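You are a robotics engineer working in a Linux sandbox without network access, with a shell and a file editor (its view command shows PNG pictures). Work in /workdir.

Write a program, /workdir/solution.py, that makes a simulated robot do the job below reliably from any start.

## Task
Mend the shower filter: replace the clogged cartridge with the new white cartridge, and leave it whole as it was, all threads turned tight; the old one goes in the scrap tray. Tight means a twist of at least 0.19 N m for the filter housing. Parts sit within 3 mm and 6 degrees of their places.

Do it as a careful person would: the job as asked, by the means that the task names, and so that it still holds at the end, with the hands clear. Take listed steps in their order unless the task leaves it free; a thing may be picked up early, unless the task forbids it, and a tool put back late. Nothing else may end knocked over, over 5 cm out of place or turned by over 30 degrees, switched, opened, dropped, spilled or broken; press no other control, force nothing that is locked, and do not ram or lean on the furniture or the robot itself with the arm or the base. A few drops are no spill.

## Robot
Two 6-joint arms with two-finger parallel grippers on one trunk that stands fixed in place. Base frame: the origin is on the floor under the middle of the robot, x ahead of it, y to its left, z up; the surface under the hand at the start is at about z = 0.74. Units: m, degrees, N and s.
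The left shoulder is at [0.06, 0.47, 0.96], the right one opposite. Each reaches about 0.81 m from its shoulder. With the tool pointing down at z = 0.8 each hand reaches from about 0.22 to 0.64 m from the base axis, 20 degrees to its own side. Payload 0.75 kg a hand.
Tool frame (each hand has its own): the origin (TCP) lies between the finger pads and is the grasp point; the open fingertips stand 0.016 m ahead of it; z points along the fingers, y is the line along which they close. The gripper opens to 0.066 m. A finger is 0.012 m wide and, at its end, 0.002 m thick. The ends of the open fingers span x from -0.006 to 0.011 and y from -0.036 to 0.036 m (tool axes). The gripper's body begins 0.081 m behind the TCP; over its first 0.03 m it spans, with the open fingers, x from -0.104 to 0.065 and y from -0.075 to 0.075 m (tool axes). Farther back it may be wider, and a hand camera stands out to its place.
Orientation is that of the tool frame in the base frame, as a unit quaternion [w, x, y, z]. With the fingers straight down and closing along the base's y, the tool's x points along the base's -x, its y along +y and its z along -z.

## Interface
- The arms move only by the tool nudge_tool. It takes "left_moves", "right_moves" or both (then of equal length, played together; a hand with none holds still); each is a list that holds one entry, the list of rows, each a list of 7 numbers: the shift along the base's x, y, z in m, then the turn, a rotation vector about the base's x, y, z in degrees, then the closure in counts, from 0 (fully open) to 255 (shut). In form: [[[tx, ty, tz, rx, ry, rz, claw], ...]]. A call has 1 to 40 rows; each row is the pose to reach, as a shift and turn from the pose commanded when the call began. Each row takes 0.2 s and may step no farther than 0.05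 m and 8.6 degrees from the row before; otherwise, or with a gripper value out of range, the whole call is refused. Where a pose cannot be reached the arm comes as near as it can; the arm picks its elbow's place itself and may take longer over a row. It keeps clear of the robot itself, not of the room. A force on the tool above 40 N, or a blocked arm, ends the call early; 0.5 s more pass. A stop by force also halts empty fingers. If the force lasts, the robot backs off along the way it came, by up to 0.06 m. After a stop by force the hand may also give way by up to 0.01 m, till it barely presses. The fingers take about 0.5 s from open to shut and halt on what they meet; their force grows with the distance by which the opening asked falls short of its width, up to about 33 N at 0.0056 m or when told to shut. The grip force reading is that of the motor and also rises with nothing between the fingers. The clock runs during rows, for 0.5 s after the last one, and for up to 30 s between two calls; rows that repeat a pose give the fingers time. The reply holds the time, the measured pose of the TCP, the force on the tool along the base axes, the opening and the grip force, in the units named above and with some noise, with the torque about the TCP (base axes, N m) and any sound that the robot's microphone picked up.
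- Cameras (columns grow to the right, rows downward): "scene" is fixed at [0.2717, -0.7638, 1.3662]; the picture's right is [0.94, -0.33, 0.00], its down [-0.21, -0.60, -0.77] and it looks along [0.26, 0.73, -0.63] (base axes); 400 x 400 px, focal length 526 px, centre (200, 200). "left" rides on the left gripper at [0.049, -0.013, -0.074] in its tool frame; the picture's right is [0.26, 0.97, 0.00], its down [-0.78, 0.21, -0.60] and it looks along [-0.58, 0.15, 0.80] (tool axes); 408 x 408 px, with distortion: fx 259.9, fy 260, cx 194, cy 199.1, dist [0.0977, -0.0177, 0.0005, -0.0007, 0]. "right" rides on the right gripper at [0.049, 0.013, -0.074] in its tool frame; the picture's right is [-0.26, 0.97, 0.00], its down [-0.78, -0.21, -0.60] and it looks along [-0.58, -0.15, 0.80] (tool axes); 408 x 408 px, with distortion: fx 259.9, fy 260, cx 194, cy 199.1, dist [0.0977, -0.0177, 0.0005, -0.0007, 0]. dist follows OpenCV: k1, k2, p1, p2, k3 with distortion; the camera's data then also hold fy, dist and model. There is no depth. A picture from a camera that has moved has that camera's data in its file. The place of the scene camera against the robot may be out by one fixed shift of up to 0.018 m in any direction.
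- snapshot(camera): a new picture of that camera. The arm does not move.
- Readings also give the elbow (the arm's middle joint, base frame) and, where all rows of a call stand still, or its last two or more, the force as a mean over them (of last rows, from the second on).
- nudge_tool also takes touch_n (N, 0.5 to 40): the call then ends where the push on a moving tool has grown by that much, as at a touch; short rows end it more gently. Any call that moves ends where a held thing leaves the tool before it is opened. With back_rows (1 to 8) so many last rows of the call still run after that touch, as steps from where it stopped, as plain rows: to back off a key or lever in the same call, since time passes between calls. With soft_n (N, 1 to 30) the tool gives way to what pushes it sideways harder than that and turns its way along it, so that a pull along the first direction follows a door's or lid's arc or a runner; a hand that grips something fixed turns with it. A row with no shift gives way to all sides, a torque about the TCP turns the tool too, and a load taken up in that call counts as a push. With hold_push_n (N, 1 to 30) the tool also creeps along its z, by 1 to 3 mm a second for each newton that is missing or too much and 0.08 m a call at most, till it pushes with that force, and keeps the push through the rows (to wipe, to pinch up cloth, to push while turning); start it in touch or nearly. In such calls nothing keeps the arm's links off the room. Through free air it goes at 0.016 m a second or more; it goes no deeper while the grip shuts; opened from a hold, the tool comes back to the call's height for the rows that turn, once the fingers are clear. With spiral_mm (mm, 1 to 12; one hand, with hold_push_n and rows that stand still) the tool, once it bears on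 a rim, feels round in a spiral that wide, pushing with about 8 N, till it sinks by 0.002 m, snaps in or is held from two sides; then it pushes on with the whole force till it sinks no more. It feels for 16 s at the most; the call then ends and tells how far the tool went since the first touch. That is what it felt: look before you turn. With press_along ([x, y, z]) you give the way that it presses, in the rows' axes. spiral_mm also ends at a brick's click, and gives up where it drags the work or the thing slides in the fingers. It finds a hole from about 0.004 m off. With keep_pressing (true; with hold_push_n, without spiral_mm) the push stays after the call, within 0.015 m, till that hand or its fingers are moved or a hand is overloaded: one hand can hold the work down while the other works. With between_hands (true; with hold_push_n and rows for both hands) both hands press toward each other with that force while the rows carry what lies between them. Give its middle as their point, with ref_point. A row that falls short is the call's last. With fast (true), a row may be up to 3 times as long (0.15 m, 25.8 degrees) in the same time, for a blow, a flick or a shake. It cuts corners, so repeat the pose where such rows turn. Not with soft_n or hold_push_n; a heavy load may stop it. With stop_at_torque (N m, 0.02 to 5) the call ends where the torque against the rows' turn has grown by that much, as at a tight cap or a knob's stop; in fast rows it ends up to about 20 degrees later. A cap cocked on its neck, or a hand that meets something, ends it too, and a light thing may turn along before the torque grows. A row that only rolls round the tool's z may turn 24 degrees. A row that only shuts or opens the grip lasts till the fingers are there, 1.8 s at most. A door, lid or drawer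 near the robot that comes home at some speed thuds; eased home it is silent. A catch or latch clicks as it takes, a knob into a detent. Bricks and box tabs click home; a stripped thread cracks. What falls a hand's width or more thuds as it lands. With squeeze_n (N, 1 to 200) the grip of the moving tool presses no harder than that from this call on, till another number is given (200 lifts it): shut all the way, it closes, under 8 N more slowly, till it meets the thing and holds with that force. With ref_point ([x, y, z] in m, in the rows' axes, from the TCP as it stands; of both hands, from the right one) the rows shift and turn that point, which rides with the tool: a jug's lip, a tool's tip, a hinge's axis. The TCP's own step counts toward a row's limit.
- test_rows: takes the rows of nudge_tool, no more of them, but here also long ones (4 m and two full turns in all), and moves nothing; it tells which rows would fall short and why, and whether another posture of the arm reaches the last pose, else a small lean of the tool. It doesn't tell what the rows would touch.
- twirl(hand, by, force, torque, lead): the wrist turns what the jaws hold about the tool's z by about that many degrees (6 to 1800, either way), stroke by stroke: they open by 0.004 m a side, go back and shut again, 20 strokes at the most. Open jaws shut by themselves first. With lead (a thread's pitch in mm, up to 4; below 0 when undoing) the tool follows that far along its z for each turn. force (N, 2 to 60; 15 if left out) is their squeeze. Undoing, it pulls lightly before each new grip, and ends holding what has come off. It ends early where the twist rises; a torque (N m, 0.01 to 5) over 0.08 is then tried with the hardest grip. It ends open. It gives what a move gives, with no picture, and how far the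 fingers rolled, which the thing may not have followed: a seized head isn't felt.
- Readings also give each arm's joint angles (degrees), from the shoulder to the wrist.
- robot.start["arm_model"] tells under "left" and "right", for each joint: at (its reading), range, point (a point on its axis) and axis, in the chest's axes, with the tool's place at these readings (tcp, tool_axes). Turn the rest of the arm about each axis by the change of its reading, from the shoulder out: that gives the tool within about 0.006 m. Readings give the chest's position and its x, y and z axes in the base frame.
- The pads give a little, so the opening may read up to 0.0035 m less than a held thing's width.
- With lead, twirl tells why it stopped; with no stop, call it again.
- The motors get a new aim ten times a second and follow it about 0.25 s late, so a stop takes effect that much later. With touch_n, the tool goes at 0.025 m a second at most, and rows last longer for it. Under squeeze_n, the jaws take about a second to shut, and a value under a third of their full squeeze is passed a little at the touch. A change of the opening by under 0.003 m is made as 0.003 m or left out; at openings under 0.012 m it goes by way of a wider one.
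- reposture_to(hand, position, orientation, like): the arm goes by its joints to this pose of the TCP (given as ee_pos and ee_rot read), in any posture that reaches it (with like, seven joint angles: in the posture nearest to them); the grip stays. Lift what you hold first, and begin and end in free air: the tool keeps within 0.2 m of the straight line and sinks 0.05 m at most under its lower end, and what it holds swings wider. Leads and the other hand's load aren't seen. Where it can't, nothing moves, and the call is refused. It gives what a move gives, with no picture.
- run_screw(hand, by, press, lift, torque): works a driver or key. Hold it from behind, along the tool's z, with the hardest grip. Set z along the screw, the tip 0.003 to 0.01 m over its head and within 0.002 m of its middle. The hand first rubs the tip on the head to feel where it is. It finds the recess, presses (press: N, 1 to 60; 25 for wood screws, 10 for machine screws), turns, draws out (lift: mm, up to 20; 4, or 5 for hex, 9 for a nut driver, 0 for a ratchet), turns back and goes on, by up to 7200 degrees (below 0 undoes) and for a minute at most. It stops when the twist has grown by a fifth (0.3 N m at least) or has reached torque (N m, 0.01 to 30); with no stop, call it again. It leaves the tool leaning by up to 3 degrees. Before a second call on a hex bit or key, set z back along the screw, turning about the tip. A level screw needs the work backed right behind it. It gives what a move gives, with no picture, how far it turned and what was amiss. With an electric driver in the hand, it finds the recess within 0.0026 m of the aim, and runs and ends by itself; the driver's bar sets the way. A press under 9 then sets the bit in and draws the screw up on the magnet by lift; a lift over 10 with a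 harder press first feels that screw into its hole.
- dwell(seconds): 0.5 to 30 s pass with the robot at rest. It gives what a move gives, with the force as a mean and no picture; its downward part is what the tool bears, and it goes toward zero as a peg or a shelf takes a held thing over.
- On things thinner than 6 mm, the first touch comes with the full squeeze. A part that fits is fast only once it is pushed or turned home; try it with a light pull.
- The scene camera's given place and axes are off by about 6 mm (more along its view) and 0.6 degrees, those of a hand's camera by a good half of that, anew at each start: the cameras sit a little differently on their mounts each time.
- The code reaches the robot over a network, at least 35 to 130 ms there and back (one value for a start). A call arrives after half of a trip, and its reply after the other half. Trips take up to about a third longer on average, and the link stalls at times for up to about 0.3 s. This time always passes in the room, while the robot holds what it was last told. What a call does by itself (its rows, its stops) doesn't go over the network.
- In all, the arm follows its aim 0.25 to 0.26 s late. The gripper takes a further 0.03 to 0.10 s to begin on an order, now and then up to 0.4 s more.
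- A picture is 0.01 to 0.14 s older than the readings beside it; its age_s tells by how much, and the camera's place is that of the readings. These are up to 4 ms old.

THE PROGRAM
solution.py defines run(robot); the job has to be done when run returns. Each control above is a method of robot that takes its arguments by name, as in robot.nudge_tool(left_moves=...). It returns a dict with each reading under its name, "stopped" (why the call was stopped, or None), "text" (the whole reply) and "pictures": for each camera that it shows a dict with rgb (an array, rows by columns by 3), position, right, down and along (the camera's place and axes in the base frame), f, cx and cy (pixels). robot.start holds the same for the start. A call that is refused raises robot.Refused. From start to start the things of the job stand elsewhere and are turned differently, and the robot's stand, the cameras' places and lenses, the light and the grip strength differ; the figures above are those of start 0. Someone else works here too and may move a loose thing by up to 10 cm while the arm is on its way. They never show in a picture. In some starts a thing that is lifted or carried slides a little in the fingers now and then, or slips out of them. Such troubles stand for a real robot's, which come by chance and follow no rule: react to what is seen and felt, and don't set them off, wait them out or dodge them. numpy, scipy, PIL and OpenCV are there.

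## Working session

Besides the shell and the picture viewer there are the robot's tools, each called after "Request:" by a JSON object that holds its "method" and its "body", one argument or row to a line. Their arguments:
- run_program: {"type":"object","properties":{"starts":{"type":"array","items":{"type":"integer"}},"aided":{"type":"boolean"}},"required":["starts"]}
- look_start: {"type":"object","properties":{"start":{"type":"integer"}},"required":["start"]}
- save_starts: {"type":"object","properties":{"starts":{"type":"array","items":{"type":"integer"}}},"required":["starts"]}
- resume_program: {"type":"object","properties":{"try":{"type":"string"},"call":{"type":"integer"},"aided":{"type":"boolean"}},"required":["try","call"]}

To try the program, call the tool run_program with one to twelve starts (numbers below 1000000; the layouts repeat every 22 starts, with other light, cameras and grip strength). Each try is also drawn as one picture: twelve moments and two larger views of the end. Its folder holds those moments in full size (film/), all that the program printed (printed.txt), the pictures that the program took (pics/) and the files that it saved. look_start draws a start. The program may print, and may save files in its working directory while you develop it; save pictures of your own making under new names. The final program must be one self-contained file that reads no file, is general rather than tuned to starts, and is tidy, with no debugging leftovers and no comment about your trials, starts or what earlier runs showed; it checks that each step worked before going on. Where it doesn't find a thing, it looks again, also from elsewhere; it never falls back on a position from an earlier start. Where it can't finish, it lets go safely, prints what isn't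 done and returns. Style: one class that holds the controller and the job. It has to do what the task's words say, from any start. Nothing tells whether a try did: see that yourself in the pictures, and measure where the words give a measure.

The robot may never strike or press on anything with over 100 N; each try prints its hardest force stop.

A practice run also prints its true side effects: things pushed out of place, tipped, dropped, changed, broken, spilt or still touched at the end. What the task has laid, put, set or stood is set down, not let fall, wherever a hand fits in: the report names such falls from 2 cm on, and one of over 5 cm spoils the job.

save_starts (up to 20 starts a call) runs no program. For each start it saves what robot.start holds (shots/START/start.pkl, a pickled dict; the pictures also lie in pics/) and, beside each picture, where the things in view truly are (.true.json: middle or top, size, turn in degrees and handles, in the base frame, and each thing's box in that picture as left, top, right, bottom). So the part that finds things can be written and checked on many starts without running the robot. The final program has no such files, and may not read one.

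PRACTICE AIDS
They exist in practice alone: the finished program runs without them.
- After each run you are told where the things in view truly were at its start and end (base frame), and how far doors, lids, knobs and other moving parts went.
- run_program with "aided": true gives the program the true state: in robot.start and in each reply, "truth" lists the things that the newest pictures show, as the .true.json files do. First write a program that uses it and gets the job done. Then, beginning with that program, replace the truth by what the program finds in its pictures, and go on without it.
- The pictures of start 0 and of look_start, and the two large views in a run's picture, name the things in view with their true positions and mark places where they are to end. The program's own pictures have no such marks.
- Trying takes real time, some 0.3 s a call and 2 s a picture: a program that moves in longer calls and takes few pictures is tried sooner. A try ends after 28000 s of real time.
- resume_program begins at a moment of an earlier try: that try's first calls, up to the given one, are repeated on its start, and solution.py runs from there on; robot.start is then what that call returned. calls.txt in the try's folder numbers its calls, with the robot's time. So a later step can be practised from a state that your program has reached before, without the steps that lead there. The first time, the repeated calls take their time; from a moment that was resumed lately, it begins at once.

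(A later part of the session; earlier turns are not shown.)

```bash
cd /workdir; ls; ls dev; cat dev/p_head.py
```

```text
dev
pics
runs
shots
solution.py
start0
__pycache__
ba.py
ba2.py
base.py
c1.pkl
c1.py
c10.py
c11.py
c2.py
c3.pkl
c3.py
c4.py
c5.py
c6.py
c7.py
c8.py
c9.py
cal.pkl
core.py
core_v1.py
e1.py
e2.pkl
e2.py
e3.py
f1.py
harness.py
m_left0.png
m_left1.png
m_right0.png
m_right1.png
m_scene0.png
m_scene1.png
mont.py
montage.py
nm.py
off.py
p_head.py
p_see.py
sfm.py
tr_006_start15.pkl
tr_006_start2.pkl
v.png
vis.py
z.py
z1.png
z2.png
"""Mends a shower filter: swaps its clogged cartridge for the new one and closes it tight.

Each arm first calibrates its joints and camera on the printed leaflet. The right hand then takes
the filter apart and puts it together again; it keeps the loose head from turning by pressing it
onto the table. The left hand carries the clogged cartridge on to the scrap tray.
"""
from collections import namedtuple

import cv2
import numpy as np
from scipy.ndimage import binary_opening, distance_transform_edt, gaussian_filter1d, label
from scipy.spatial.transform import Rotation

DEG = np.pi / 180
UP = np.array([0.0, 0.0, 1.0])
DOWN = np.diag([-1.0, 1.0, -1.0])

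# The arms: friction play and stiffness of the six joints, and the wrist's reach.
HANDS = ("left", "right")
JOINTS = [0, 1, 3, 4, 5, 6]
PLAY = np.array([0.15, 0.75, 0.45, 0.17, 0.17, 0.2]) * DEG
STIFFNESS = np.array([43.0, 265.0, 227.0, 78.0, 37.0, 10.4])
REACH, HAND_LENGTH, ROLL = 0.586, 0.2, 140.0
OPEN, SHUT = 0, 255
REST = {"left": [0.33, 0.33, 1.03], "right": [0.36, -0.42, 1.03]}

# The hand, in the tool frame: fingertip corners, one finger's outline, and boxes that hold it all.
FINGER_CORNERS = np.array([[0.00775, 0.033, 0.0145], [0.00775, -0.033, 0.0145]])
FINGER = np.array([[x, y, 0.016] for x in (-0.005, 0.009) for y in (0.033, 0.036)]
                  + [[x, y, -0.045] for x in (-0.024, 0.026) for y in (0.032, 0.072)])
HAND_BOXES = np.array([[[-0.012, -0.045, -0.02], [0.016, 0.045, 0.016]],
                       [[-0.03, -0.07, -0.081], [0.03, 0.07, -0.02]],
                       [[0.025, -0.045, -0.1], [0.07, 0.045, -0.06]],
                       [[-0.104, -0.075, -0.25], [0.065, 0.075, -0.081]]])

# Expected errors of the camera's seat (shift, turn) and of the six joints' readings.
ERROR_SCALE = np.r_[0.003, 0.003, 0.006, np.array([0.35, 0.35, 0.35, 2.0, 0.4, 0.4, 3.0, 3.0, 3.0]) * DEG]

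# Poses from which the table is looked over: x, y, z, yaw and two leans.
SWEEP = {
    "left": [(0.40, 0.30, 1.03, -30, 0, 12), (0.44, 0.20, 0.97, -70, -8, -14), (0.31, 0.16, 0.96, -35, 10, -22),
             (0.34, 0.14, 1.05, -10, 0, 20), (0.42, 0.08, 1.02, -40, 0, -18), (0.36, 0.02, 0.96, -45, -10, 0),
             (0.32, -0.02, 1.02, 0, 8, -8), (0.32, -0.04, 0.98, -25, -8, -22)],
    "right": [(0.36, -0.50, 1.05, 0, 0, 18), (0.36, -0.44, 1.04, 40, 0, 0), (0.43, -0.34, 0.96, 60, 10, -8),
              (0.31, -0.30, 0.96, 10, -10, -20), (0.35, -0.28, 1.05, 10, 0, 22), (0.42, -0.22, 1.03, 20, 0, -18),
              (0.34, -0.16, 0.96, 35, 10, 2), (0.40, -0.10, 1.02, -20, -8, -4), (0.32, -0.08, 1.04, 10, 0, 18),
              (0.30, -0.02, 0.98, -10, 8, -20)],
}

# The parts: radii of the top's rim and hole, height, width, and how far below the top they are held.
Shape = namedtuple("Shape", "rim hole height width depth")
CARTRIDGE = Shape(0.0238, 0.0065, 0.025, 0.047, 0.002)
SHAPES = {"white": CARTRIDGE, "black": CARTRIDGE, "green": CARTRIDGE, "clogged": CARTRIDGE,
          "housing": Shape(0.0234, 0.0, 0.103, 0.058, 0.028), "rod": Shape(0.0054, 0.0037, 0.123, 0.011, 0.0)}
TABLE, TRAY_FLOOR = 0.74, 0.004
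SEAT_HEIGHT, CLOSED_HEIGHT, THREAD_TRAVEL = 0.042, 0.133, 0.005
PORT_HEIGHT, PORT_SPAN = 0.015, 0.091
TIGHT, TIGHT_ENOUGH = 0.42, 0.30


def turn(rotvec):
    return Rotation.from_rotvec(rotvec).as_matrix()


def rotvec(matrix):
    return Rotation.from_matrix(matrix).as_rotvec()


def attitude(yaw, lean=(0.0, 0.0)):
    """Tool axes: fingers down, leaned about the base's x and y, then turned by yaw."""
    return turn(UP * yaw * DEG) @ turn([lean[0] * DEG, lean[1] * DEG, 0.0]) @ DOWN


def apart(first, second):
    """Distance as seen from above."""
    return np.linalg.norm(np.asarray(first)[..., :2] - np.asarray(second)[..., :2], axis=-1)


def at_height(place, height):
    return np.r_[place[:2], height]


def wrap(angle, period=360.0):
    return (angle + period / 2) % period - period / 2


def likeness(name, colours):
    """How well colours, taken against the table's, suit a thing: 0 to 1."""
    grey = np.maximum(colours.mean(axis=-1), 0.05)
    red, green, blue = np.moveaxis(colours, -1, 0) / grey
    neutral = np.clip(1.5 - np.ptp(colours, axis=-1) / grey / 0.2, 0, 1)
    return np.nan_to_num(np.clip({
        "housing": (blue - red) / 0.3,
        "green": (green - np.maximum(red, blue)) / 0.15,
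        "clogged": np.minimum(np.minimum(red - green, green - blue) / 0.1, (0.65 - red + green) / 0.15),
        "black": neutral * np.minimum((0.9 - grey) / 0.25, 1),
        "white": neutral * np.minimum((grey - 0.75) / 0.3, 1),
        "table": neutral * np.minimum((grey - 0.6) / 0.2, 1),
        "tray": (red - green - 0.4) / 0.3,
        "brass": np.minimum((green - blue - 0.3) / 0.2, (red - green) / 0.1),
        "rod": grey / grey,
    }[name], 0, 1))


def largest(mask):
    """The largest connected patch of a mask."""
    labels, count = label(mask)
    return labels == 1 + np.bincount(labels.ravel(), minlength=count + 2)[1:].argmax()


def filled_hull(shape, cells):
    """A mask of the convex hull of some (row, column) cells."""
    mask = np.zeros(shape, np.uint8)
    if len(cells):
        cv2.fillConvexPoly(mask, cv2.convexHull(np.int32(cells)[:, ::-1].copy()), 1)
    return mask > 0


def robust_fit(misses, scale, noise, rounds=12):
    """Gauss-Newton from zero with a prior of the given scale; far outliers count little."""
    x = np.zeros(len(scale))
    for _ in range(rounds):
        miss = misses(x * scale)
        slope = np.transpose([(misses((x + 1e-3 * unit) * scale) - miss) / 1e-3 for unit in np.eye(len(x))])
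        weight = 1 / (1 + (miss / max(noise, 2.5 * np.median(np.abs(miss)))) ** 2) / noise ** 2
        step = np.linalg.solve(slope.T @ (weight[:, None] * slope) + np.eye(len(x)), slope.T @ (weight * miss) + x)
        x = x - step / max(1.0, np.abs(step).max() / 1.5)
    return x * scale, np.median(np.abs(miss))


class FilterMender:
    """The controller and the job.

    A setback that can be made good raises InterruptedError; one that ends the job, RuntimeError.
    """

    def __init__(self, robot):
        self.robot = robot
        self.reading = robot.start
        self.model = robot.start["arm_model"]
        self.chest = np.array(robot.start["chest position"])
        self.shoulder = {hand: self.chest + self.model[hand]["point"][1] for hand in HANDS}
        self.offsets = {hand: np.zeros(6) for hand in HANDS}
        self.mount = {hand: np.zeros(6) for hand in HANDS}
        self.sag = {hand: np.zeros(6) for hand in HANDS}
        self.lead = {hand: np.zeros(6) for hand in HANDS}
        self.claw = {hand: OPEN for hand in HANDS}
        self.command, self.aim, self.table_colour = {}, {}, {}
        self.push = 0.0
        self.table = TABLE
        self.tops = {}
        self.mounted = ["housing"]
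        self.held = None
        self.leaflet = np.zeros((0, 3))
        self.tray = self.room = self.origin = self.heading = None

    # Kinematics

    def chain(self, hand, angles):
        """Joint points, joint axes, TCP and tool axes for six joint angles."""
        model = self.model[hand]
        spin, shift, points, axes = np.eye(3), self.chest, [], []
        for joint, angle in zip(JOINTS, angles):
            axis = np.array(model["axis"][joint]) / np.linalg.norm(model["axis"][joint])
            point = np.array(model["point"][joint])
            points.append(spin @ point + shift)
            axes.append(spin @ axis)
            step = turn(axis * (angle - model["at"][joint] * DEG))
            shift = shift + spin @ (point - step @ point)
            spin = spin @ step
        tool = Rotation.from_matrix(np.transpose(model["tool_axes"])).as_matrix()
        return np.array(points), np.array(axes), spin @ model["tcp"] + shift, spin @ tool

    def solve(self, hand, position, axes, angles):
        """Joint angles near the given ones that put the tool at a pose."""
        for _ in range(40):
            points, joint_axes, tcp, tool = self.chain(hand, angles)
            error = np.r_[position - tcp, 0.3 * rotvec(axes @ tool.T)]
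            if np.abs(error).max() < 1e-5:
                break
            jacobian = np.r_[np.cross(joint_axes, tcp - points).T, 0.3 * joint_axes.T]
            step = np.linalg.solve(jacobian.T @ jacobian + 1e-5 * np.eye(6), jacobian.T @ error)
            angles = angles + step / max(1.0, np.abs(step).max() / 0.3)
        return angles

    def read_pose(self, hand):
        w, x, y, z = self.reading[hand + "_ee_rot"]
        return np.array(self.reading[hand + "_ee_pos"]), Rotation.from_quat([x, y, z, w]).as_matrix()

    def read_angles(self, hand):
        coarse = np.array(self.reading[hand + "_joint angles"])[JOINTS] * DEG
        return self.solve(hand, *self.read_pose(hand), coarse)

    def pose(self, hand):
        """Where the tool truly is."""
        return self.chain(hand, self.read_angles(hand) + self.offsets[hand])[2:]

    def bearing(self, hand, place):
        """The direction from the shoulder to a place, in degrees."""
        x, y = place[:2] - self.shoulder[hand][:2]
        return np.arctan2(y, x) / DEG

    # Motion

    def home(self, hand):
        """Sends the arm to its rest by an absolute pose, so that the commanded pose is known."""
        self.reading = self.robot.reposture_to(hand=hand, position=REST[hand], orientation=[0.0, 0.0, 1.0, 0.0],
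                                               like=self.reading[hand + "_joint angles"])
        self.command[hand] = np.array(REST[hand]), DOWN
        self.sag[hand] = self.read_angles(hand) - self.solve(hand, *self.command[hand], self.read_angles(hand))
        self.reaim(hand)

    def reaim(self, hand):
        """Makes the tool's present pose the aim."""
        position, axes = self.pose(hand)
        bearing = self.bearing(hand, position)
        yaw = bearing + wrap(np.arctan2(-axes[0, 1], axes[1, 1]) / DEG - bearing)
        self.aim[hand] = np.r_[position, yaw, rotvec(turn(-UP * yaw * DEG) @ axes @ DOWN)[:2] / DEG]

    def nudge(self, hand, rows):
        self.reading = self.robot.nudge_tool(**{hand + "_moves": [rows]})
        if self.reading["stopped"]:
            self.command[hand], self.push = self.read_pose(hand), 0.0
            self.reaim(hand)
            raise InterruptedError(self.reading["stopped"])

    def send(self, hand, postures):
        """Plays commanded joint postures as rows."""
        poses = []
        last_position, last_axes = self.command[hand]
        for angles in postures:
            position, axes = self.chain(hand, angles)[2:]
            shift, spin = position - last_position, rotvec(axes @ last_axes.T)
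            count = int(max(np.linalg.norm(shift) / 0.045, np.linalg.norm(spin) / (8.2 * DEG))) + 1
            poses += [(last_position + shift * k / count, turn(spin * k / count) @ last_axes)
                      for k in range(1, count + 1)]
            last_position, last_axes = position, axes
        while poses:
            origin, frame = self.command[hand]
            rows = []
            for position, axes in poses[:40]:
                spin = rotvec(axes @ frame.T) / DEG
                if np.linalg.norm(spin) > 170:
                    break
                rows.append([*map(float, position - origin), *map(float, spin), self.claw[hand]])
            self.nudge(hand, rows)
            self.command[hand], poses = poses[len(rows) - 1], poses[len(rows):]

    def posture(self, hand, aim, near):
        """Joint readings at which the tool truly is at aim (x, y, z, yaw, two leans)."""
        offsets = self.offsets[hand]
        return self.solve(hand, aim[:3], attitude(aim[3], aim[4:]), near + offsets) - offsets

    def bias(self, hand, angles):
        """What a command must add to the joints to make up for their sag and to bear down with the push."""
        points, axes, tcp, _ = self.chain(hand, angles + self.offsets[hand])
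        return -self.push * np.cross(axes, tcp - points)[:, 2] / STIFFNESS - self.sag[hand]

    def learn_sag(self, hand, commanded):
        error = self.read_angles(hand) - commanded
        self.sag[hand] = np.clip(self.sag[hand], error - PLAY, error + PLAY)

    def move(self, hand, position=None, yaw=None, lean=None, speed=0.15, free=True):
        """Moves the tool on a straight line, leading each joint by its friction while it is in free air."""
        start = self.aim[hand]
        goal = np.r_[start[:3] if position is None else position, start[3] if yaw is None else yaw,
                     start[4:] if lean is None else lean]
        span = goal - start
        count = int(max(np.linalg.norm(span[:3]) / speed, np.linalg.norm(span[3:]) / 38.0) / 0.2) + 1
        shares = np.r_[0.4, np.arange(1, count)] / count if count > 2 else np.arange(1, count) / count
        angles = self.posture(hand, start, self.read_angles(hand))
        postures = []
        for share in [*shares, 1 - 0.35 / count, 1.0]:
            following = self.posture(hand, start + share * span, angles)
            step, angles = following - angles, following
            moving = np.abs(step) > 0.01 * DEG
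            self.lead[hand] = np.where(moving, np.sign(step) * PLAY, self.lead[hand]) * free
            postures.append(angles + self.lead[hand] + self.bias(hand, angles))
        self.aim[hand] = goal
        sag = self.sag[hand]
        self.send(hand, postures)
        if free:
            self.learn_sag(hand, postures[-1])
        return sag

    def settle(self, hand, sideways=0.0007, upright=0.002):
        """Creeps the joints onto the aim and slackens them there."""
        aim = self.aim[hand]
        goal = self.posture(hand, aim, self.read_angles(hand))
        for attempt in range(12):
            position, axes = self.pose(hand)
            askew = np.linalg.norm(rotvec(axes @ attitude(aim[3], aim[4:]).T)[:2]) / DEG
            if max(apart(position, aim) / sideways, abs(position[2] - aim[2]) / upright, askew / 0.4) < 1 + attempt / 12:
                break
            slack = goal - self.sag[hand]
            led = slack + PLAY * np.clip((goal - self.read_angles(hand)) / (0.1 * DEG), -1, 1)
            self.send(hand, [led, led, slack])
            self.lead[hand] = np.zeros(6)
            self.learn_sag(hand, led)

    def hold(self, hand, rows=1):
        """Rests at the aim with slack joints and the present push."""
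        angles = self.posture(hand, self.aim[hand], self.read_angles(hand))
        self.lead[hand] = np.zeros(6)
        self.send(hand, [angles + self.bias(hand, angles)] * rows)

    def relax(self, hand):
        """Takes all strain out of the arm where it is."""
        self.push = 0.0
        for _ in range(2):
            self.aim[hand][:3] = self.pose(hand)[0]
            self.hold(hand, 2)

    def press(self, hand, force):
        """Bears down on what the hand holds until the arm reads about that force."""
        self.aim[hand][:3] = self.pose(hand)[0]
        self.push = max(self.push, 0.75 * force)
        for _ in range(4):
            self.hold(hand, 3)
            short = force - self.reading[hand + "_contact_force"][2]
            if short < 2 or self.push > force + 12:
                break
            self.push += min(short, 7.0)

    def twisting(self, hand):
        """The torque with which the hand turns clockwise, from the motors and from the roll joint's lag."""
        angles = self.read_angles(hand)
        lag = self.solve(hand, *self.command[hand], angles)[5] - angles[5]
        axis = self.chain(hand, angles)[1][5]
        return (self.reading[hand + "_ft_torque"][2] - STIFFNESS[5] * lag * axis[2]) / 2

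    def lower(self, hand, height):
        """Goes down in short steps to a height or until something is in the way; returns the height reached."""
        while self.aim[hand][2] > height + 1e-6:
            sag = self.move(hand, at_height(self.aim[hand], max(height, self.aim[hand][2] - 0.014)), speed=0.03)
            short = self.pose(hand)[0][2] - self.aim[hand][2]
            if short > 0.002:
                self.sag[hand] = sag
            if short > 0.007:
                break
        return self.pose(hand)[0][2]

    def grip(self, hand, claw):
        self.claw[hand] = claw
        self.nudge(hand, [[0.0] * 6 + [claw]])

    # Cameras

    def look(self, hand):
        """A picture of the hand's camera, with the arm's joints as they stood."""
        self.hold(hand)
        return self.frame(hand, self.robot.snapshot(camera=hand)["pictures"][hand])

    def frame(self, hand, picture):
        points, axes, tcp, tool = self.chain(hand, self.read_angles(hand))
        basis = np.transpose([picture["right"], picture["down"], picture["along"]])
        return {
            "hand": hand, "rgb": picture["rgb"], "joints": (points, axes), "tool": (tcp, tool),
            "soft": cv2.GaussianBlur(picture["rgb"].astype(np.float32), (0, 0), 0.7),
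            "centre": np.array(picture["position"]), "basis": Rotation.from_matrix(basis).as_matrix(),
            "lens": np.array([[picture["f"], 0, picture["cx"]],
                              [0, picture.get("fy", picture["f"]), picture["cy"]], [0, 0, 1.0]]),
            "dist": np.array(picture.get("dist", np.zeros(5)), float),
        }

    def sweep(self, hand, shift=0.0):
        """Pictures of the whole table."""
        self.move(hand, at_height(self.aim[hand], max(self.aim[hand][2], 0.92)))
        views = []
        for x, y, z, yaw, *lean in SWEEP[hand]:
            self.move(hand, [x + shift, y, z], yaw, lean)
            views.append(self.look(hand))
        return views

    def camera(self, view, offsets=None, mount=None):
        """The true centre and axes of the camera that took a view."""
        offsets = self.offsets[view["hand"]] if offsets is None else offsets
        mount = self.mount[view["hand"]] if mount is None else mount
        centre, basis = view["centre"] + view["basis"] @ mount[:3], view["basis"] @ turn(mount[3:])
        points, axes = view["joints"]
        for point, step in zip(points[::-1], turn(axes * offsets[:, None])[::-1]):
            centre, basis = point + step @ (centre - point), step @ basis
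        return centre, basis

    @staticmethod
    def to_pixels(view, local):
        x, y = (local[..., :2] / np.maximum(local[..., 2:], 1e-3)).T
        k1, k2, p1, p2, k3 = view["dist"]
        r2 = np.minimum(x * x + y * y, 3.0)
        gain = 1 + r2 * (k1 + r2 * (k2 + r2 * k3))
        u = x * gain + 2 * p1 * x * y + p2 * (r2 + 2 * x * x)
        v = y * gain + p1 * (r2 + 2 * y * y) + 2 * p2 * x * y
        lens = view["lens"]
        return np.array([u * lens[0, 0] + lens[0, 2], v * lens[1, 1] + lens[1, 2]]).T

    @staticmethod
    def to_rays(view, pixels):
        flat = cv2.undistortPoints(np.array(pixels, float).reshape(-1, 1, 2), view["lens"], view["dist"])
        return np.c_[flat[:, 0], np.ones(len(flat))]

    def project(self, view, points):
        centre, basis = self.camera(view)
        return self.to_pixels(view, (points - centre) @ basis)

    def sample(self, view, image, points):
        """An image's values where points of the room appear in a view; NaN outside the picture."""
        pixels = self.project(view, points.reshape(-1, 3)).reshape(*points.shape[:2], 2).clip(-9, 999)
        return cv2.remap(image, pixels.astype(np.float32), None, cv2.INTER_LINEAR, borderValue=(np.nan,) * 4)

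    # Calibration

    @staticmethod
    def backdrop(views):
        """Each pixel at its brightest: only the fingers stay dark."""
        greys = [cv2.GaussianBlur(cv2.cvtColor(view["rgb"], cv2.COLOR_RGB2GRAY), (0, 0), 0.8) for view in views]
        return np.sort(greys, axis=0)[-3:].mean(axis=0).astype(np.float32)

    def match(self, views):
        """Follows printed detail through the views; gives (view, track, ray) per sighting."""
        backdrop = self.backdrop(views)
        clear = cv2.erode((backdrop > 0.55 * np.percentile(backdrop, 75)).astype(np.uint8), np.ones((9, 9)))
        sift, matcher, found = cv2.SIFT_create(1200, contrastThreshold=0.02), cv2.BFMatcher(), []
        for view in views:
            grey = cv2.resize(cv2.cvtColor(view["rgb"], cv2.COLOR_RGB2GRAY), None, fx=2, fy=2,
                              interpolation=cv2.INTER_CUBIC)
            keys, marks = sift.detectAndCompute(grey, cv2.resize(clear * 255, None, fx=2, fy=2))
            pixels = np.array([key.pt for key in keys]).reshape(-1, 2) / 2 - 0.375
            found.append((self.to_rays(view, pixels), marks) if len(keys) > 12 else None)
        parent = {}

        def root(node):
            while parent.setdefault(node, node) != node:
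                node = parent[node]
            return node

        usable = [index for index, entry in enumerate(found) if entry]
        for i in usable:
            for j in usable[:usable.index(i)]:
                pairs = [(a.queryIdx, a.trainIdx) for a, b in matcher.knnMatch(found[i][1], found[j][1], k=2)
                         if a.distance < 0.7 * b.distance]
                if len(pairs) < 12:
                    continue
                first, second = np.transpose(pairs)
                _, agree = cv2.findHomography(found[i][0][first, :2], found[j][0][second, :2], cv2.RANSAC, 0.003)
                if agree is not None and agree.sum() >= 12:
                    for a, b in np.array(pairs)[agree.ravel() > 0]:
                        parent[root((i, a))] = root((j, b))
        tracks = {}
        for node in list(parent):
            tracks.setdefault(root(node), []).append(node)
        tracks = [track for track in tracks.values() if len({i for i, _ in track}) == len(track) >= 3]
        seen = [(i, number, found[i][0][k]) for number, track in enumerate(tracks) for i, k in track]
        return [np.array(column) for column in zip(*seen)]

    def triangulate(self, views, sightings, offsets, mount):
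        """The tracked points, and how far each sighting misses its point, in pixels."""
        index, track, rays = sightings
        centres, bases = map(np.array, zip(*(self.camera(view, offsets, mount) for view in views)))
        lines = np.einsum("nij,nj->ni", bases[index], rays / np.linalg.norm(rays, axis=1)[:, None])
        across = np.eye(3) - lines[:, :, None] * lines[:, None]
        left, right = np.zeros((track.max() + 1, 3, 3)), np.zeros((track.max() + 1, 3, 1))
        np.add.at(left, track, across)
        np.add.at(right, track, across @ centres[index][:, :, None])
        points = np.linalg.solve(left + 1e-9 * np.eye(3), right)[:, :, 0]
        local = np.einsum("nji,nj->ni", bases[index], points[track] - centres[index])
        return points, (local[:, :2] / local[:, 2:] - rays[:, :2]) * views[0]["lens"][0, 0]

    def nominal(self, views, points):
        """Points of the tool frame in the camera's frame, as the readings have it."""
        return np.mean([(view["tool"][0] + points @ view["tool"][1].T - view["centre"]) @ view["basis"]
                        for view in views], axis=0)

    def finger_corners(self, views):
        """Pixels of the two fingertip corners that lie nearest to the camera."""
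        backdrop = self.backdrop(views)
        fine = cv2.resize(backdrop, None, fx=4, fy=4, interpolation=cv2.INTER_CUBIC)
        corners = []
        for corner in FINGER_CORNERS:
            outward = [0.001, -0.001 * np.sign(corner[1]), 0.0004]
            guess, beyond = self.to_pixels(views[0], self.nominal(views, np.array([corner, corner + outward])))
            left, top = np.maximum(4 * (guess - 40), 0).astype(int)
            window = fine[top:top + 320, left:left + 320]
            dark = window < np.mean(np.percentile(window, [3, 70]))
            _, labels, stats, _ = cv2.connectedComponentsWithStats(dark.astype(np.uint8))
            pixels = np.argwhere(labels == 1 + stats[1:, cv2.CC_STAT_AREA].argmax())[:, ::-1]
            reach = pixels @ (beyond - guess) / np.linalg.norm(beyond - guess)
            corners.append((pixels[reach > reach.max() - 1.5].mean(axis=0) + [left, top] + 0.5) / 4 - 0.5)
        return np.array(corners)

    def calibrate(self, hand, views):
        """Fits the joints' offsets and the camera's seat; returns the tracked points, or None."""
        sightings = self.match(views)
        if not sightings or (np.bincount(sightings[0]) >= 15).sum() < 4:
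            return None
        corners, nominal = self.finger_corners(views), self.nominal(views, FINGER_CORNERS)

        def finger_misses(mount):
            return (self.to_pixels(views[0], (nominal - mount[:3]) @ turn(mount[3:])) - corners).ravel()

        mount, _ = robust_fit(finger_misses, ERROR_SCALE[:6], 0.5)
        guess = np.r_[mount, np.zeros(6)]

        def misses(change):
            errors = guess + change
            tracked = self.triangulate(views, sightings, errors[6:], errors[:6])[1].ravel()
            return np.r_[tracked, np.tile(finger_misses(errors[:6]), 2)]

        change, miss = robust_fit(misses, ERROR_SCALE, 0.6, rounds=18)
        if miss > 0.3:
            return None
        self.mount[hand], self.offsets[hand] = np.split(guess + change, 2)
        points, misfit = self.triangulate(views, sightings, self.offsets[hand], self.mount[hand])
        worst = np.zeros(len(points))
        np.maximum.at(worst, sightings[1], np.linalg.norm(misfit, axis=1))
        return points[worst < 1.0]
```

```bash
cd /workdir; cat dev/p_see.py
```

```text
    # Finding things

    def unhidden(self, view):
        """A view's colours against the table's, with NaN where the open fingers are."""
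        colours = view["soft"] / self.table_colour[view["hand"]]
        mount = self.mount[view["hand"]]
        for side in (1, -1):
            outline = self.to_pixels(view, (self.nominal([view], FINGER * [1, side, 1]) - mount[:3]) @ turn(mount[3:]))
            cv2.fillConvexPoly(colours, cv2.convexHull(np.int32(outline).copy()), (np.nan,) * 3)
        return colours

    def plan(self, views, centre, half, step):
        """The room from above at one height: a grid of points, and the colours that the views agree on."""
        across = np.arange(-half, half, step)
        grid = centre + np.stack(np.meshgrid(across, across, 0.0, indexing="ij"), axis=3)[:, :, 0]
        layers = np.sort([self.sample(view, self.unhidden(view), grid) for view in views], axis=0)
        count = np.isfinite(layers).sum(axis=0, keepdims=True)
        middles = np.maximum(np.concatenate([count - 1, count]) // 2, 0)
        return grid, np.take_along_axis(layers, middles, axis=0).mean(axis=0)

    def rim_edges(self, view, centre, radius, reach):
        """Per spoke of a level circle: how its edge shifts with x, y, z and radius, its miss, and a pixel's size."""
        angles = np.arange(0, 360, 5) * DEG
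        spokes = np.c_[np.cos(angles), np.sin(angles), 0 * angles]
        steps = np.linspace(-reach, reach, 41)
        colours = self.sample(view, view["soft"], centre + spokes[:, None] * (radius + steps)[:, None])
        slope = np.linalg.norm(np.gradient(colours, steps, axis=1), axis=2)
        slope = gaussian_filter1d(np.nan_to_num(slope), 2.0, axis=1)
        best = slope.argmax(axis=1).clip(1, 39)
        before, peak, after = (slope[np.arange(len(best)), best + k] for k in (-1, 0, 1))
        miss = steps[best] + reach / 40 * (before - after) / np.minimum(before + after - 2 * peak, -1e-6)
        sight = centre + spokes * radius - self.camera(view)[0]
        pixel = np.linalg.norm(sight, axis=1) / view["lens"][0, 0]
        good = np.isfinite(colours).all(axis=(1, 2)) & (peak >= np.maximum(before, after)) & (peak * pixel > 5)
        parallax = -(spokes * sight).sum(axis=1) / sight[:, 2]
        return np.c_[spokes[:, :2], parallax, np.ones(len(best)), miss, pixel][good]

    def fit_rim(self, views, centre, radius, reach, give):
        """Refines a level circle on its edges; give is the leeway of its height and radius.

        Returns the centre, the radius and the share of the rim that fits.
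        """
        scale, change = np.r_[0.02, 0.02, give], np.zeros(4)
        for width in np.array([1.0, 0.7, 0.5, 0.5]) * reach:
            edges = np.concatenate([self.rim_edges(view, centre + change[:3], radius + change[3], width)
                                    for view in views])
            slope, miss, pixel = edges[:, :4], edges[:, 4] + edges[:, :4] @ change, edges[:, 5]
            for tolerance in (4.0, 2.0, 1.0, 0.7, 0.5, 0.5):
                weight = 0.25 / pixel ** 2 / (1 + ((miss - slope @ change) / (tolerance * pixel)) ** 2) ** 2
                change = np.linalg.solve(slope.T @ (weight[:, None] * slope) + np.diag(scale ** -2.0),
                                         slope.T @ (weight * miss))
        share = (np.abs(miss - slope @ change) < pixel).sum() / (72 * len(views))
        return centre + change[:3], radius + change[3], share

    def ring_scores(self, name, colours, step):
        """For each cell of a plan, how much it looks like the middle of a part's top."""
        shape = SHAPES[name]
        along, across = (np.nan_to_num(slope) for slope in np.gradient(colours, axis=(0, 1)))
        tensor = np.array([(a * b).sum(axis=2) for a, b in ((along, along), (along, across), (across, across))])
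        tensor /= tensor[0] + tensor[2] + 0.04 ** 2
        u, v = np.mgrid[-15:16, -15:16] * step
        distance = np.maximum(np.hypot(u, v), 1e-6)

        def mean(image, weights, factor=1.0):
            return cv2.filter2D(image, -1, weights * factor / weights.sum(), borderType=cv2.BORDER_CONSTANT)

        def ring(radius):
            band = np.exp(-((distance - radius) / (0.8 * step)) ** 2)
            return sum(mean(part, band, k / distance ** 2) for part, k in zip(tensor, (u * u, 2 * u * v, v * v)))

        face = (distance > shape.hole + step) & (distance < shape.rim - step)
        inside = ring(shape.hole) if shape.hole else 1 - ring(0.6 * shape.rim)
        return ring(shape.rim) * (1 + inside) / 2 * mean(likeness(name, colours), face)

    def spot(self, name, views, near, half):
        """The middle of an upright part's top, if the views show it near a place and at that height."""
        shape = SHAPES[name]
        grid, colours = self.plan(views, near, half + 1.3 * shape.rim, shape.rim / 12)
        scores = self.ring_scores(name, colours, shape.rim / 12)
        self.score = scores.max(), 0
        if scores.max() < 0.3:
            return None
        rough = grid[np.unravel_index(scores.argmax(), scores.shape)]
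        top, _, share = self.fit_rim(views, rough, shape.rim, min(0.004, shape.rim / 4), (0.003, 0.0002))
        self.score = scores.max(), share
        return top if share > 0.25 else None

    def spot_head(self, views, near, half):
        """The middle of the filter head and the heading of its brass ports, or None."""
        for view in views:
            grid, colours = self.plan([view], at_height(near, self.table + PORT_HEIGHT), half + 0.06, 0.001)
            labels, count = label(binary_opening(likeness("brass", colours) > 0.5, np.ones((3, 3))))
            areas = np.bincount(labels.ravel())
            ports = [grid[labels == k].mean(axis=0) for k in range(1, count + 1) if 110 < areas[k] < 500]
            for index, first in enumerate(ports):
                for second in ports[:index]:
                    if abs(apart(first, second) - PORT_SPAN) < 0.005:
                        x, y, _ = second - first
                        return (first + second) / 2, np.arctan2(y, x) / DEG
        return None

    def spot_tray(self, views):
        """The middle of the red tray's floor, or None."""
        grid, colours = self.plan(views, np.array([0.5, 0.15, self.table + 0.015]), 0.35, 0.003)
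        red = largest(binary_opening(likeness("tray", colours) > 0.5))
        tray = filled_hull(red.shape, np.argwhere(red))
        if not 0.016 < tray.sum() * 0.003 ** 2 < 0.032:
            return None
        return at_height(grid[tray].mean(axis=0), self.table + TRAY_FLOOR)

    def note_leaflet(self, points):
        """Spreads points over the leaning sheet on which the tracked print lies."""
        points = points[(points[:, 2] > TABLE + 0.02) & (apart(points, self.chest) < 1.1)]
        on_sheet = np.abs(points[:, 0] - np.median(points[:, 0])) < 0.15
        for tolerance in (0.05, 0.03, 0.02, 0.02):
            middle = points[on_sheet].mean(axis=0)
            normal = np.linalg.svd(points[on_sheet] - middle, full_matrices=False)[2][2]
            on_sheet = np.abs((points - middle) @ normal) < tolerance
        level = np.cross(normal, UP) / np.linalg.norm(np.cross(normal, UP))
        rising = np.cross(level, normal) / np.cross(level, normal)[2]
        along = (points[on_sheet] - middle) @ level
        self.leaflet = np.array([middle + level * a + rising * (z - middle[2])
                                 for a in np.linspace(along.min() - 0.03, along.max() + 0.03, 20)
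                                 for z in np.linspace(TABLE, TABLE + 0.27, 12)])

    def map_table(self, views):
        """Notes places on the table and how far each is from its edges, the tray and the leaflet."""
        step = 0.005
        grid, colours = self.plan(views, np.array([0.5, -0.15, self.table]), 0.45, step)
        bare = largest(binary_opening(likeness("table", colours) > 0.5, np.ones((5, 5))))
        known = np.any([apart(grid, top) < 0.17 for top in self.tops.values()], axis=0)
        free = filled_hull(bare.shape, np.argwhere(bare)) & (bare | known) & (likeness("tray", colours) < 0.5)
        behind = np.r_[self.leaflet, self.leaflet + [0.3, 0, 0]]
        free &= ~filled_hull(bare.shape, (behind - grid[0, 0])[:, :2] / step)
        room = distance_transform_edt(np.pad(free, 1))[1:-1:2, 1:-1:2] * step
        self.room = grid[::2, ::2][room > 0.045], room[room > 0.045]

    # Planning

    def obstacles(self, besides=None):
        """Balls (x, y, z, radius) that cover the things on the table, but for those at one place."""
        balls = [[*point, 0.015] for point in self.leaflet]
        for name, top in self.tops.items():
            if (besides is None or apart(top, besides) > 0.03) and name != (self.held or [None])[0]:
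                radius = SHAPES[name].width / 2 + 0.003
                heights = np.arange(top[2] - radius / 2, top[2] - SHAPES[name].height, -0.012)
                balls += [[*top[:2], z, radius] for z in heights]
                if name == "rod":
                    balls.append([*top[:2], self.table, 0.055])
        return np.array(balls)

    def stance(self, hand, name, top, pitch, liking=None):
        """The yaw at which the hand reaches a part with the most room round it, or None."""
        tcp = top - UP * SHAPES[name].depth
        cruise = at_height(top, self.table + (0.215 if name == "housing" else 0.175 if hand == "right" else 0.14))
        bearing = self.bearing(hand, top)
        balls = self.obstacles(top)
        balls = balls[apart(balls, top) < 0.3]
        best, best_score = None, -np.inf
        for yaw in bearing + np.arange(-ROLL - 10, ROLL + 11, 10):
            axes = attitude(yaw, (0, -pitch))
            wrists = np.array([tcp, cruise]) - HAND_LENGTH * axes[:, 2] - self.shoulder[hand]
            if np.linalg.norm(wrists, axis=1).max() > REACH or (pitch and abs(yaw - bearing) > 60):
                continue
            local = ((balls[:, :3] - tcp) @ axes)[:, None]
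            gaps = np.linalg.norm(local - np.clip(local, HAND_BOXES[:, 0], HAND_BOXES[:, 1]), axis=2) - balls[:, 3:]
            room = gaps.min(initial=0.025)
            score = room - 5e-5 * abs(yaw - bearing if liking is None else wrap(yaw - liking, 180))
            if room > 0.004 and score > best_score:
                best, best_score = yaw, score
        return best

    def least_pitch(self, hand, name, *tops):
        """How far the fingers must lean outward to hold a part at all these places, or None."""
        for pitch in (0, 10, 18, 25, 32):
            if all(self.stance(hand, name, top, pitch) is not None for top in tops):
                return pitch
        return None

    def free_place(self, name, cost, suits, avoid=()):
        """The cheapest place on the table for a part's top that is clear of all else and suits."""
        places, room = self.room
        costs = cost(places) + 2 * np.maximum(0.07 - room, 0)
        others = [(other, top) for other, top in self.tops.items() if other != name and other not in self.mounted]
        for other, top in [*others, *avoid]:
            if name != "rod" or other != "housing":
                tall = max(SHAPES[name].height, SHAPES[other].height) > 0.05
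                gap = apart(places, top) - (0.105 if tall else 0.075)
                costs = np.where(gap > 0, costs + 3 * np.maximum(0.03 - gap, 0), np.inf)
        for index in np.argsort(costs)[:400]:
            top = places[index] + UP * SHAPES[name].height
            if np.isfinite(costs[index]) and suits(top):
                return top
        return None

    def handover(self):
        """A place that both hands reach."""
        def cost(places):
            return 3 * np.maximum(*(apart(places, self.shoulder[hand]) for hand in HANDS))

        def suits(top):
            return all(self.least_pitch(hand, "clogged", top) is not None for hand in HANDS)

        return self.free_place("clogged", cost, suits)

    def parking(self, name, hand="right", pitch=0):
        """A place near the filter at which a part is out of the way."""
        def cost(places):
            return apart(places, self.tops["rod"]) + 3 * np.maximum(apart(places, self.shoulder[hand]) - 0.52, 0)

        def suits(top):
            return self.stance(hand, name, top, pitch) is not None

        passing = self.handover() if "clogged" in self.mounted else None
        for avoid in ([] if passing is None else [("housing", passing)]), []:
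            top = self.free_place(name, cost, suits, avoid)
            if top is not None:
                return top
        raise RuntimeError(f"there is no room on the table for the {name} part")

    def workplace(self):
        """The nearest place for the filter at which the right hand can lift the housing off upright."""
        def cost(places):
            return apart(places, self.tops["rod"]) + 9 * np.maximum(apart(places, self.shoulder["right"]) - 0.52, 0)

        def suits(top):
            return self.stance("right", "housing", at_height(top, self.table + CLOSED_HEIGHT), 0) is not None

        return self.free_place("rod", cost, suits)
```

```bash
cd /workdir; cat dev/harness.py; cat dev/off.py; cat dev/nm.py
```

```text
import pickle, numpy as np, time, traceback
np.set_printoptions(precision=4,suppress=True,linewidth=200)
class Spy:
    def __init__(s,robot,base=0):
        s._r=robot; s.start=robot.start; s.Refused=robot.Refused; s.log=[('start',robot.start)]; s.truth={}; s._upd(robot.start); s.base=base; s.notes=[]
    def _upd(s,r):
        for t in r.get('truth',[]): s.truth[t['name']]=t
    def __getattr__(s,n):
        def f(**kw):
            r=getattr(s._r,n)(**kw); r['_kw']=kw; s.log.append((n,r)); s._upd(r)
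            ex=[l for l in r['text'].split('\n') if not l.startswith(('left_','right_','chest','t:','taken')) and 'joints allow' not in l]
            if ex: s.pr('   >>',n,ex)
            return r
        return f
    def n(s): return len(s.log)-1+s.base
    def pr(s,*a):
        with open('dbg.txt','a') as f: print(s.n(),*a,file=f)
    def ts(s,*keys):
        o=[]
        for k in keys:
            for n,t in s.truth.items():
                if k in n and 'centre' in t: o.append(f"{k} {(np.array(t['centre'])*1000).round().astype(int)} y{t['yaw']:.0f} t{t['tilt']}")
        return ' | '.join(o)
    def tr(s,*keys): s.pr('    ',s.ts(*keys))
    def ck(s,m,label,**extra):
        pickle.dump((s.n(),{k:v for k,v in m.__dict__.items() if k!='robot' and not callable(v)},s.truth,extra),open(f'ck_{label}.pkl','wb')); s.pr('CHECKPOINT',label)
    def save(s): pickle.dump(s.log,open('log.pkl','wb')); pickle.dump(s.notes,open('notes.pkl','wb'))
def resume(cls,robot,run,label):
    n,state,truth,extra=pickle.load(open(f'/workdir/runs/{run}/ck_{label}.pkl','rb'))
    spy=Spy(robot,n); spy.truth={**truth,**spy.truth}; m=cls.__new__(cls); m.__dict__.update(state); m.robot=spy
    return spy,m,extra
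def show(m,h,tag='',*keys):
    from core import rotvec,attitude,DEG
    p,R=m.pose(h); a=m.aim[h]; r=m.reading
    m.robot.pr(tag,h[0],'aim',(a[:3]*1000).round(1),int(a[3]),'err',((p-a[:3])*1000).round(1),(rotvec(R@attitude(a[3],a[4:]).T)/DEG).round(1),'F',r[h+'_contact_force'],'Tz',r[h+'_ft_torque'][2],'w',r[h+'_grip_width'],m.robot.ts(*keys))
def snap(m,h,tag):
    v=m.look(h); v['truth']=dict(m.robot.truth); v['tag']=tag; v['pose']=m.pose(h); v['cal']=(m.mount[h].copy(),m.offsets[h].copy()); v['call']=m.robot.n(); v['width']=m.reading[h+'_grip_width']
    m.robot.notes.append({k:x for k,x in v.items() if k!='soft'}); return v
from core import *
import pickle, json, sys, time
from vis import truth, draw, up, circle
class Fake:
    def __init__(s,st): s.start=st
def load(run,cls=FilterMender):
    log=pickle.load(open(f'/workdir/runs/{run}/log.pkl','rb')); m=cls(Fake(log[0][1])); V={'left':[],'right':[],'scene':[]}; th={}
    for k,(n,r) in enumerate(log):
        if 'right_ee_pos' in r: m.reading=r
        for t in r.get('truth',[]): th[t['name']]=t
        if n=='snapshot':
            for c,p in r['pictures'].items():
                v=m.frame(c if c!='scene' else 'right',p); v['truth']=dict(th); v['call']=k; v['reading']=m.reading; V[c].append(v)
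    return m,V
SH={'right':np.array([.06,-.47,0]),'left':np.array([.06,.47,0])}
def loadc(run):
    m,V=load(run); c=pickle.load(open('/workdir/dev/cal.pkl','rb'))[run]; m.mount,m.offsets=c[:2]; m.leaf=c[2] if len(c)>2 else None
    for h in HANDS:
        if not V[h]: continue
        px=np.concatenate([v['soft'][::4,::4].reshape(-1,3) for v in V[h]]); g=px.mean(1); m.table_colour[h]=np.median(px[(g>.6*np.percentile(g,90))],0)
    return m,V
def top(th,name):
    t=th[name]; return np.r_[t['centre'][:2],t['foot_top_z'][1]]
def polar(p,h='right'):
    d=p-SH[h]; return np.array([np.hypot(*d[:2])*1000,np.degrees(np.arctan2(d[1],d[0])),p[2]*1000])
def notes(run):
    N=pickle.load(open(f'/workdir/runs/{run}/notes.pkl','rb'))
    for v in N: v['soft']=cv2.GaussianBlur(v['rgb'].astype(np.float32),(0,0),.7)
    return N
import sys,pickle,cv2,numpy as np
# nm.py run scale ncol [tag substrings or a:b]
N=pickle.load(open(f'/workdir/runs/{sys.argv[1]}/notes.pkl','rb')); k=float(sys.argv[2]); nc=int(sys.argv[3]); sel=sys.argv[4:]
if sel and ':' in sel[0]: a,b=map(int,sel[0].split(':')); N=[v for v in N if a<=v['call']<=b]; sel=sel[1:]
ims=[]
for v in N:
    if sel and not any(s in v['tag'] for s in sel): continue
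    im=cv2.resize(np.ascontiguousarray(v['rgb'][:,:,::-1]),None,fx=k,fy=k,interpolation=cv2.INTER_CUBIC if k>1 else cv2.INTER_AREA); cv2.putText(im,f"{v['call']} {v['tag']}",(4,14),0,.45,(0,255,255),1); ims.append(im)
while len(ims)%nc: ims.append(ims[0]*0)
cv2.imwrite('/workdir/dev/v.png',np.vstack([np.hstack(ims[i:i+nc]) for i in range(0,len(ims),nc)]))
```

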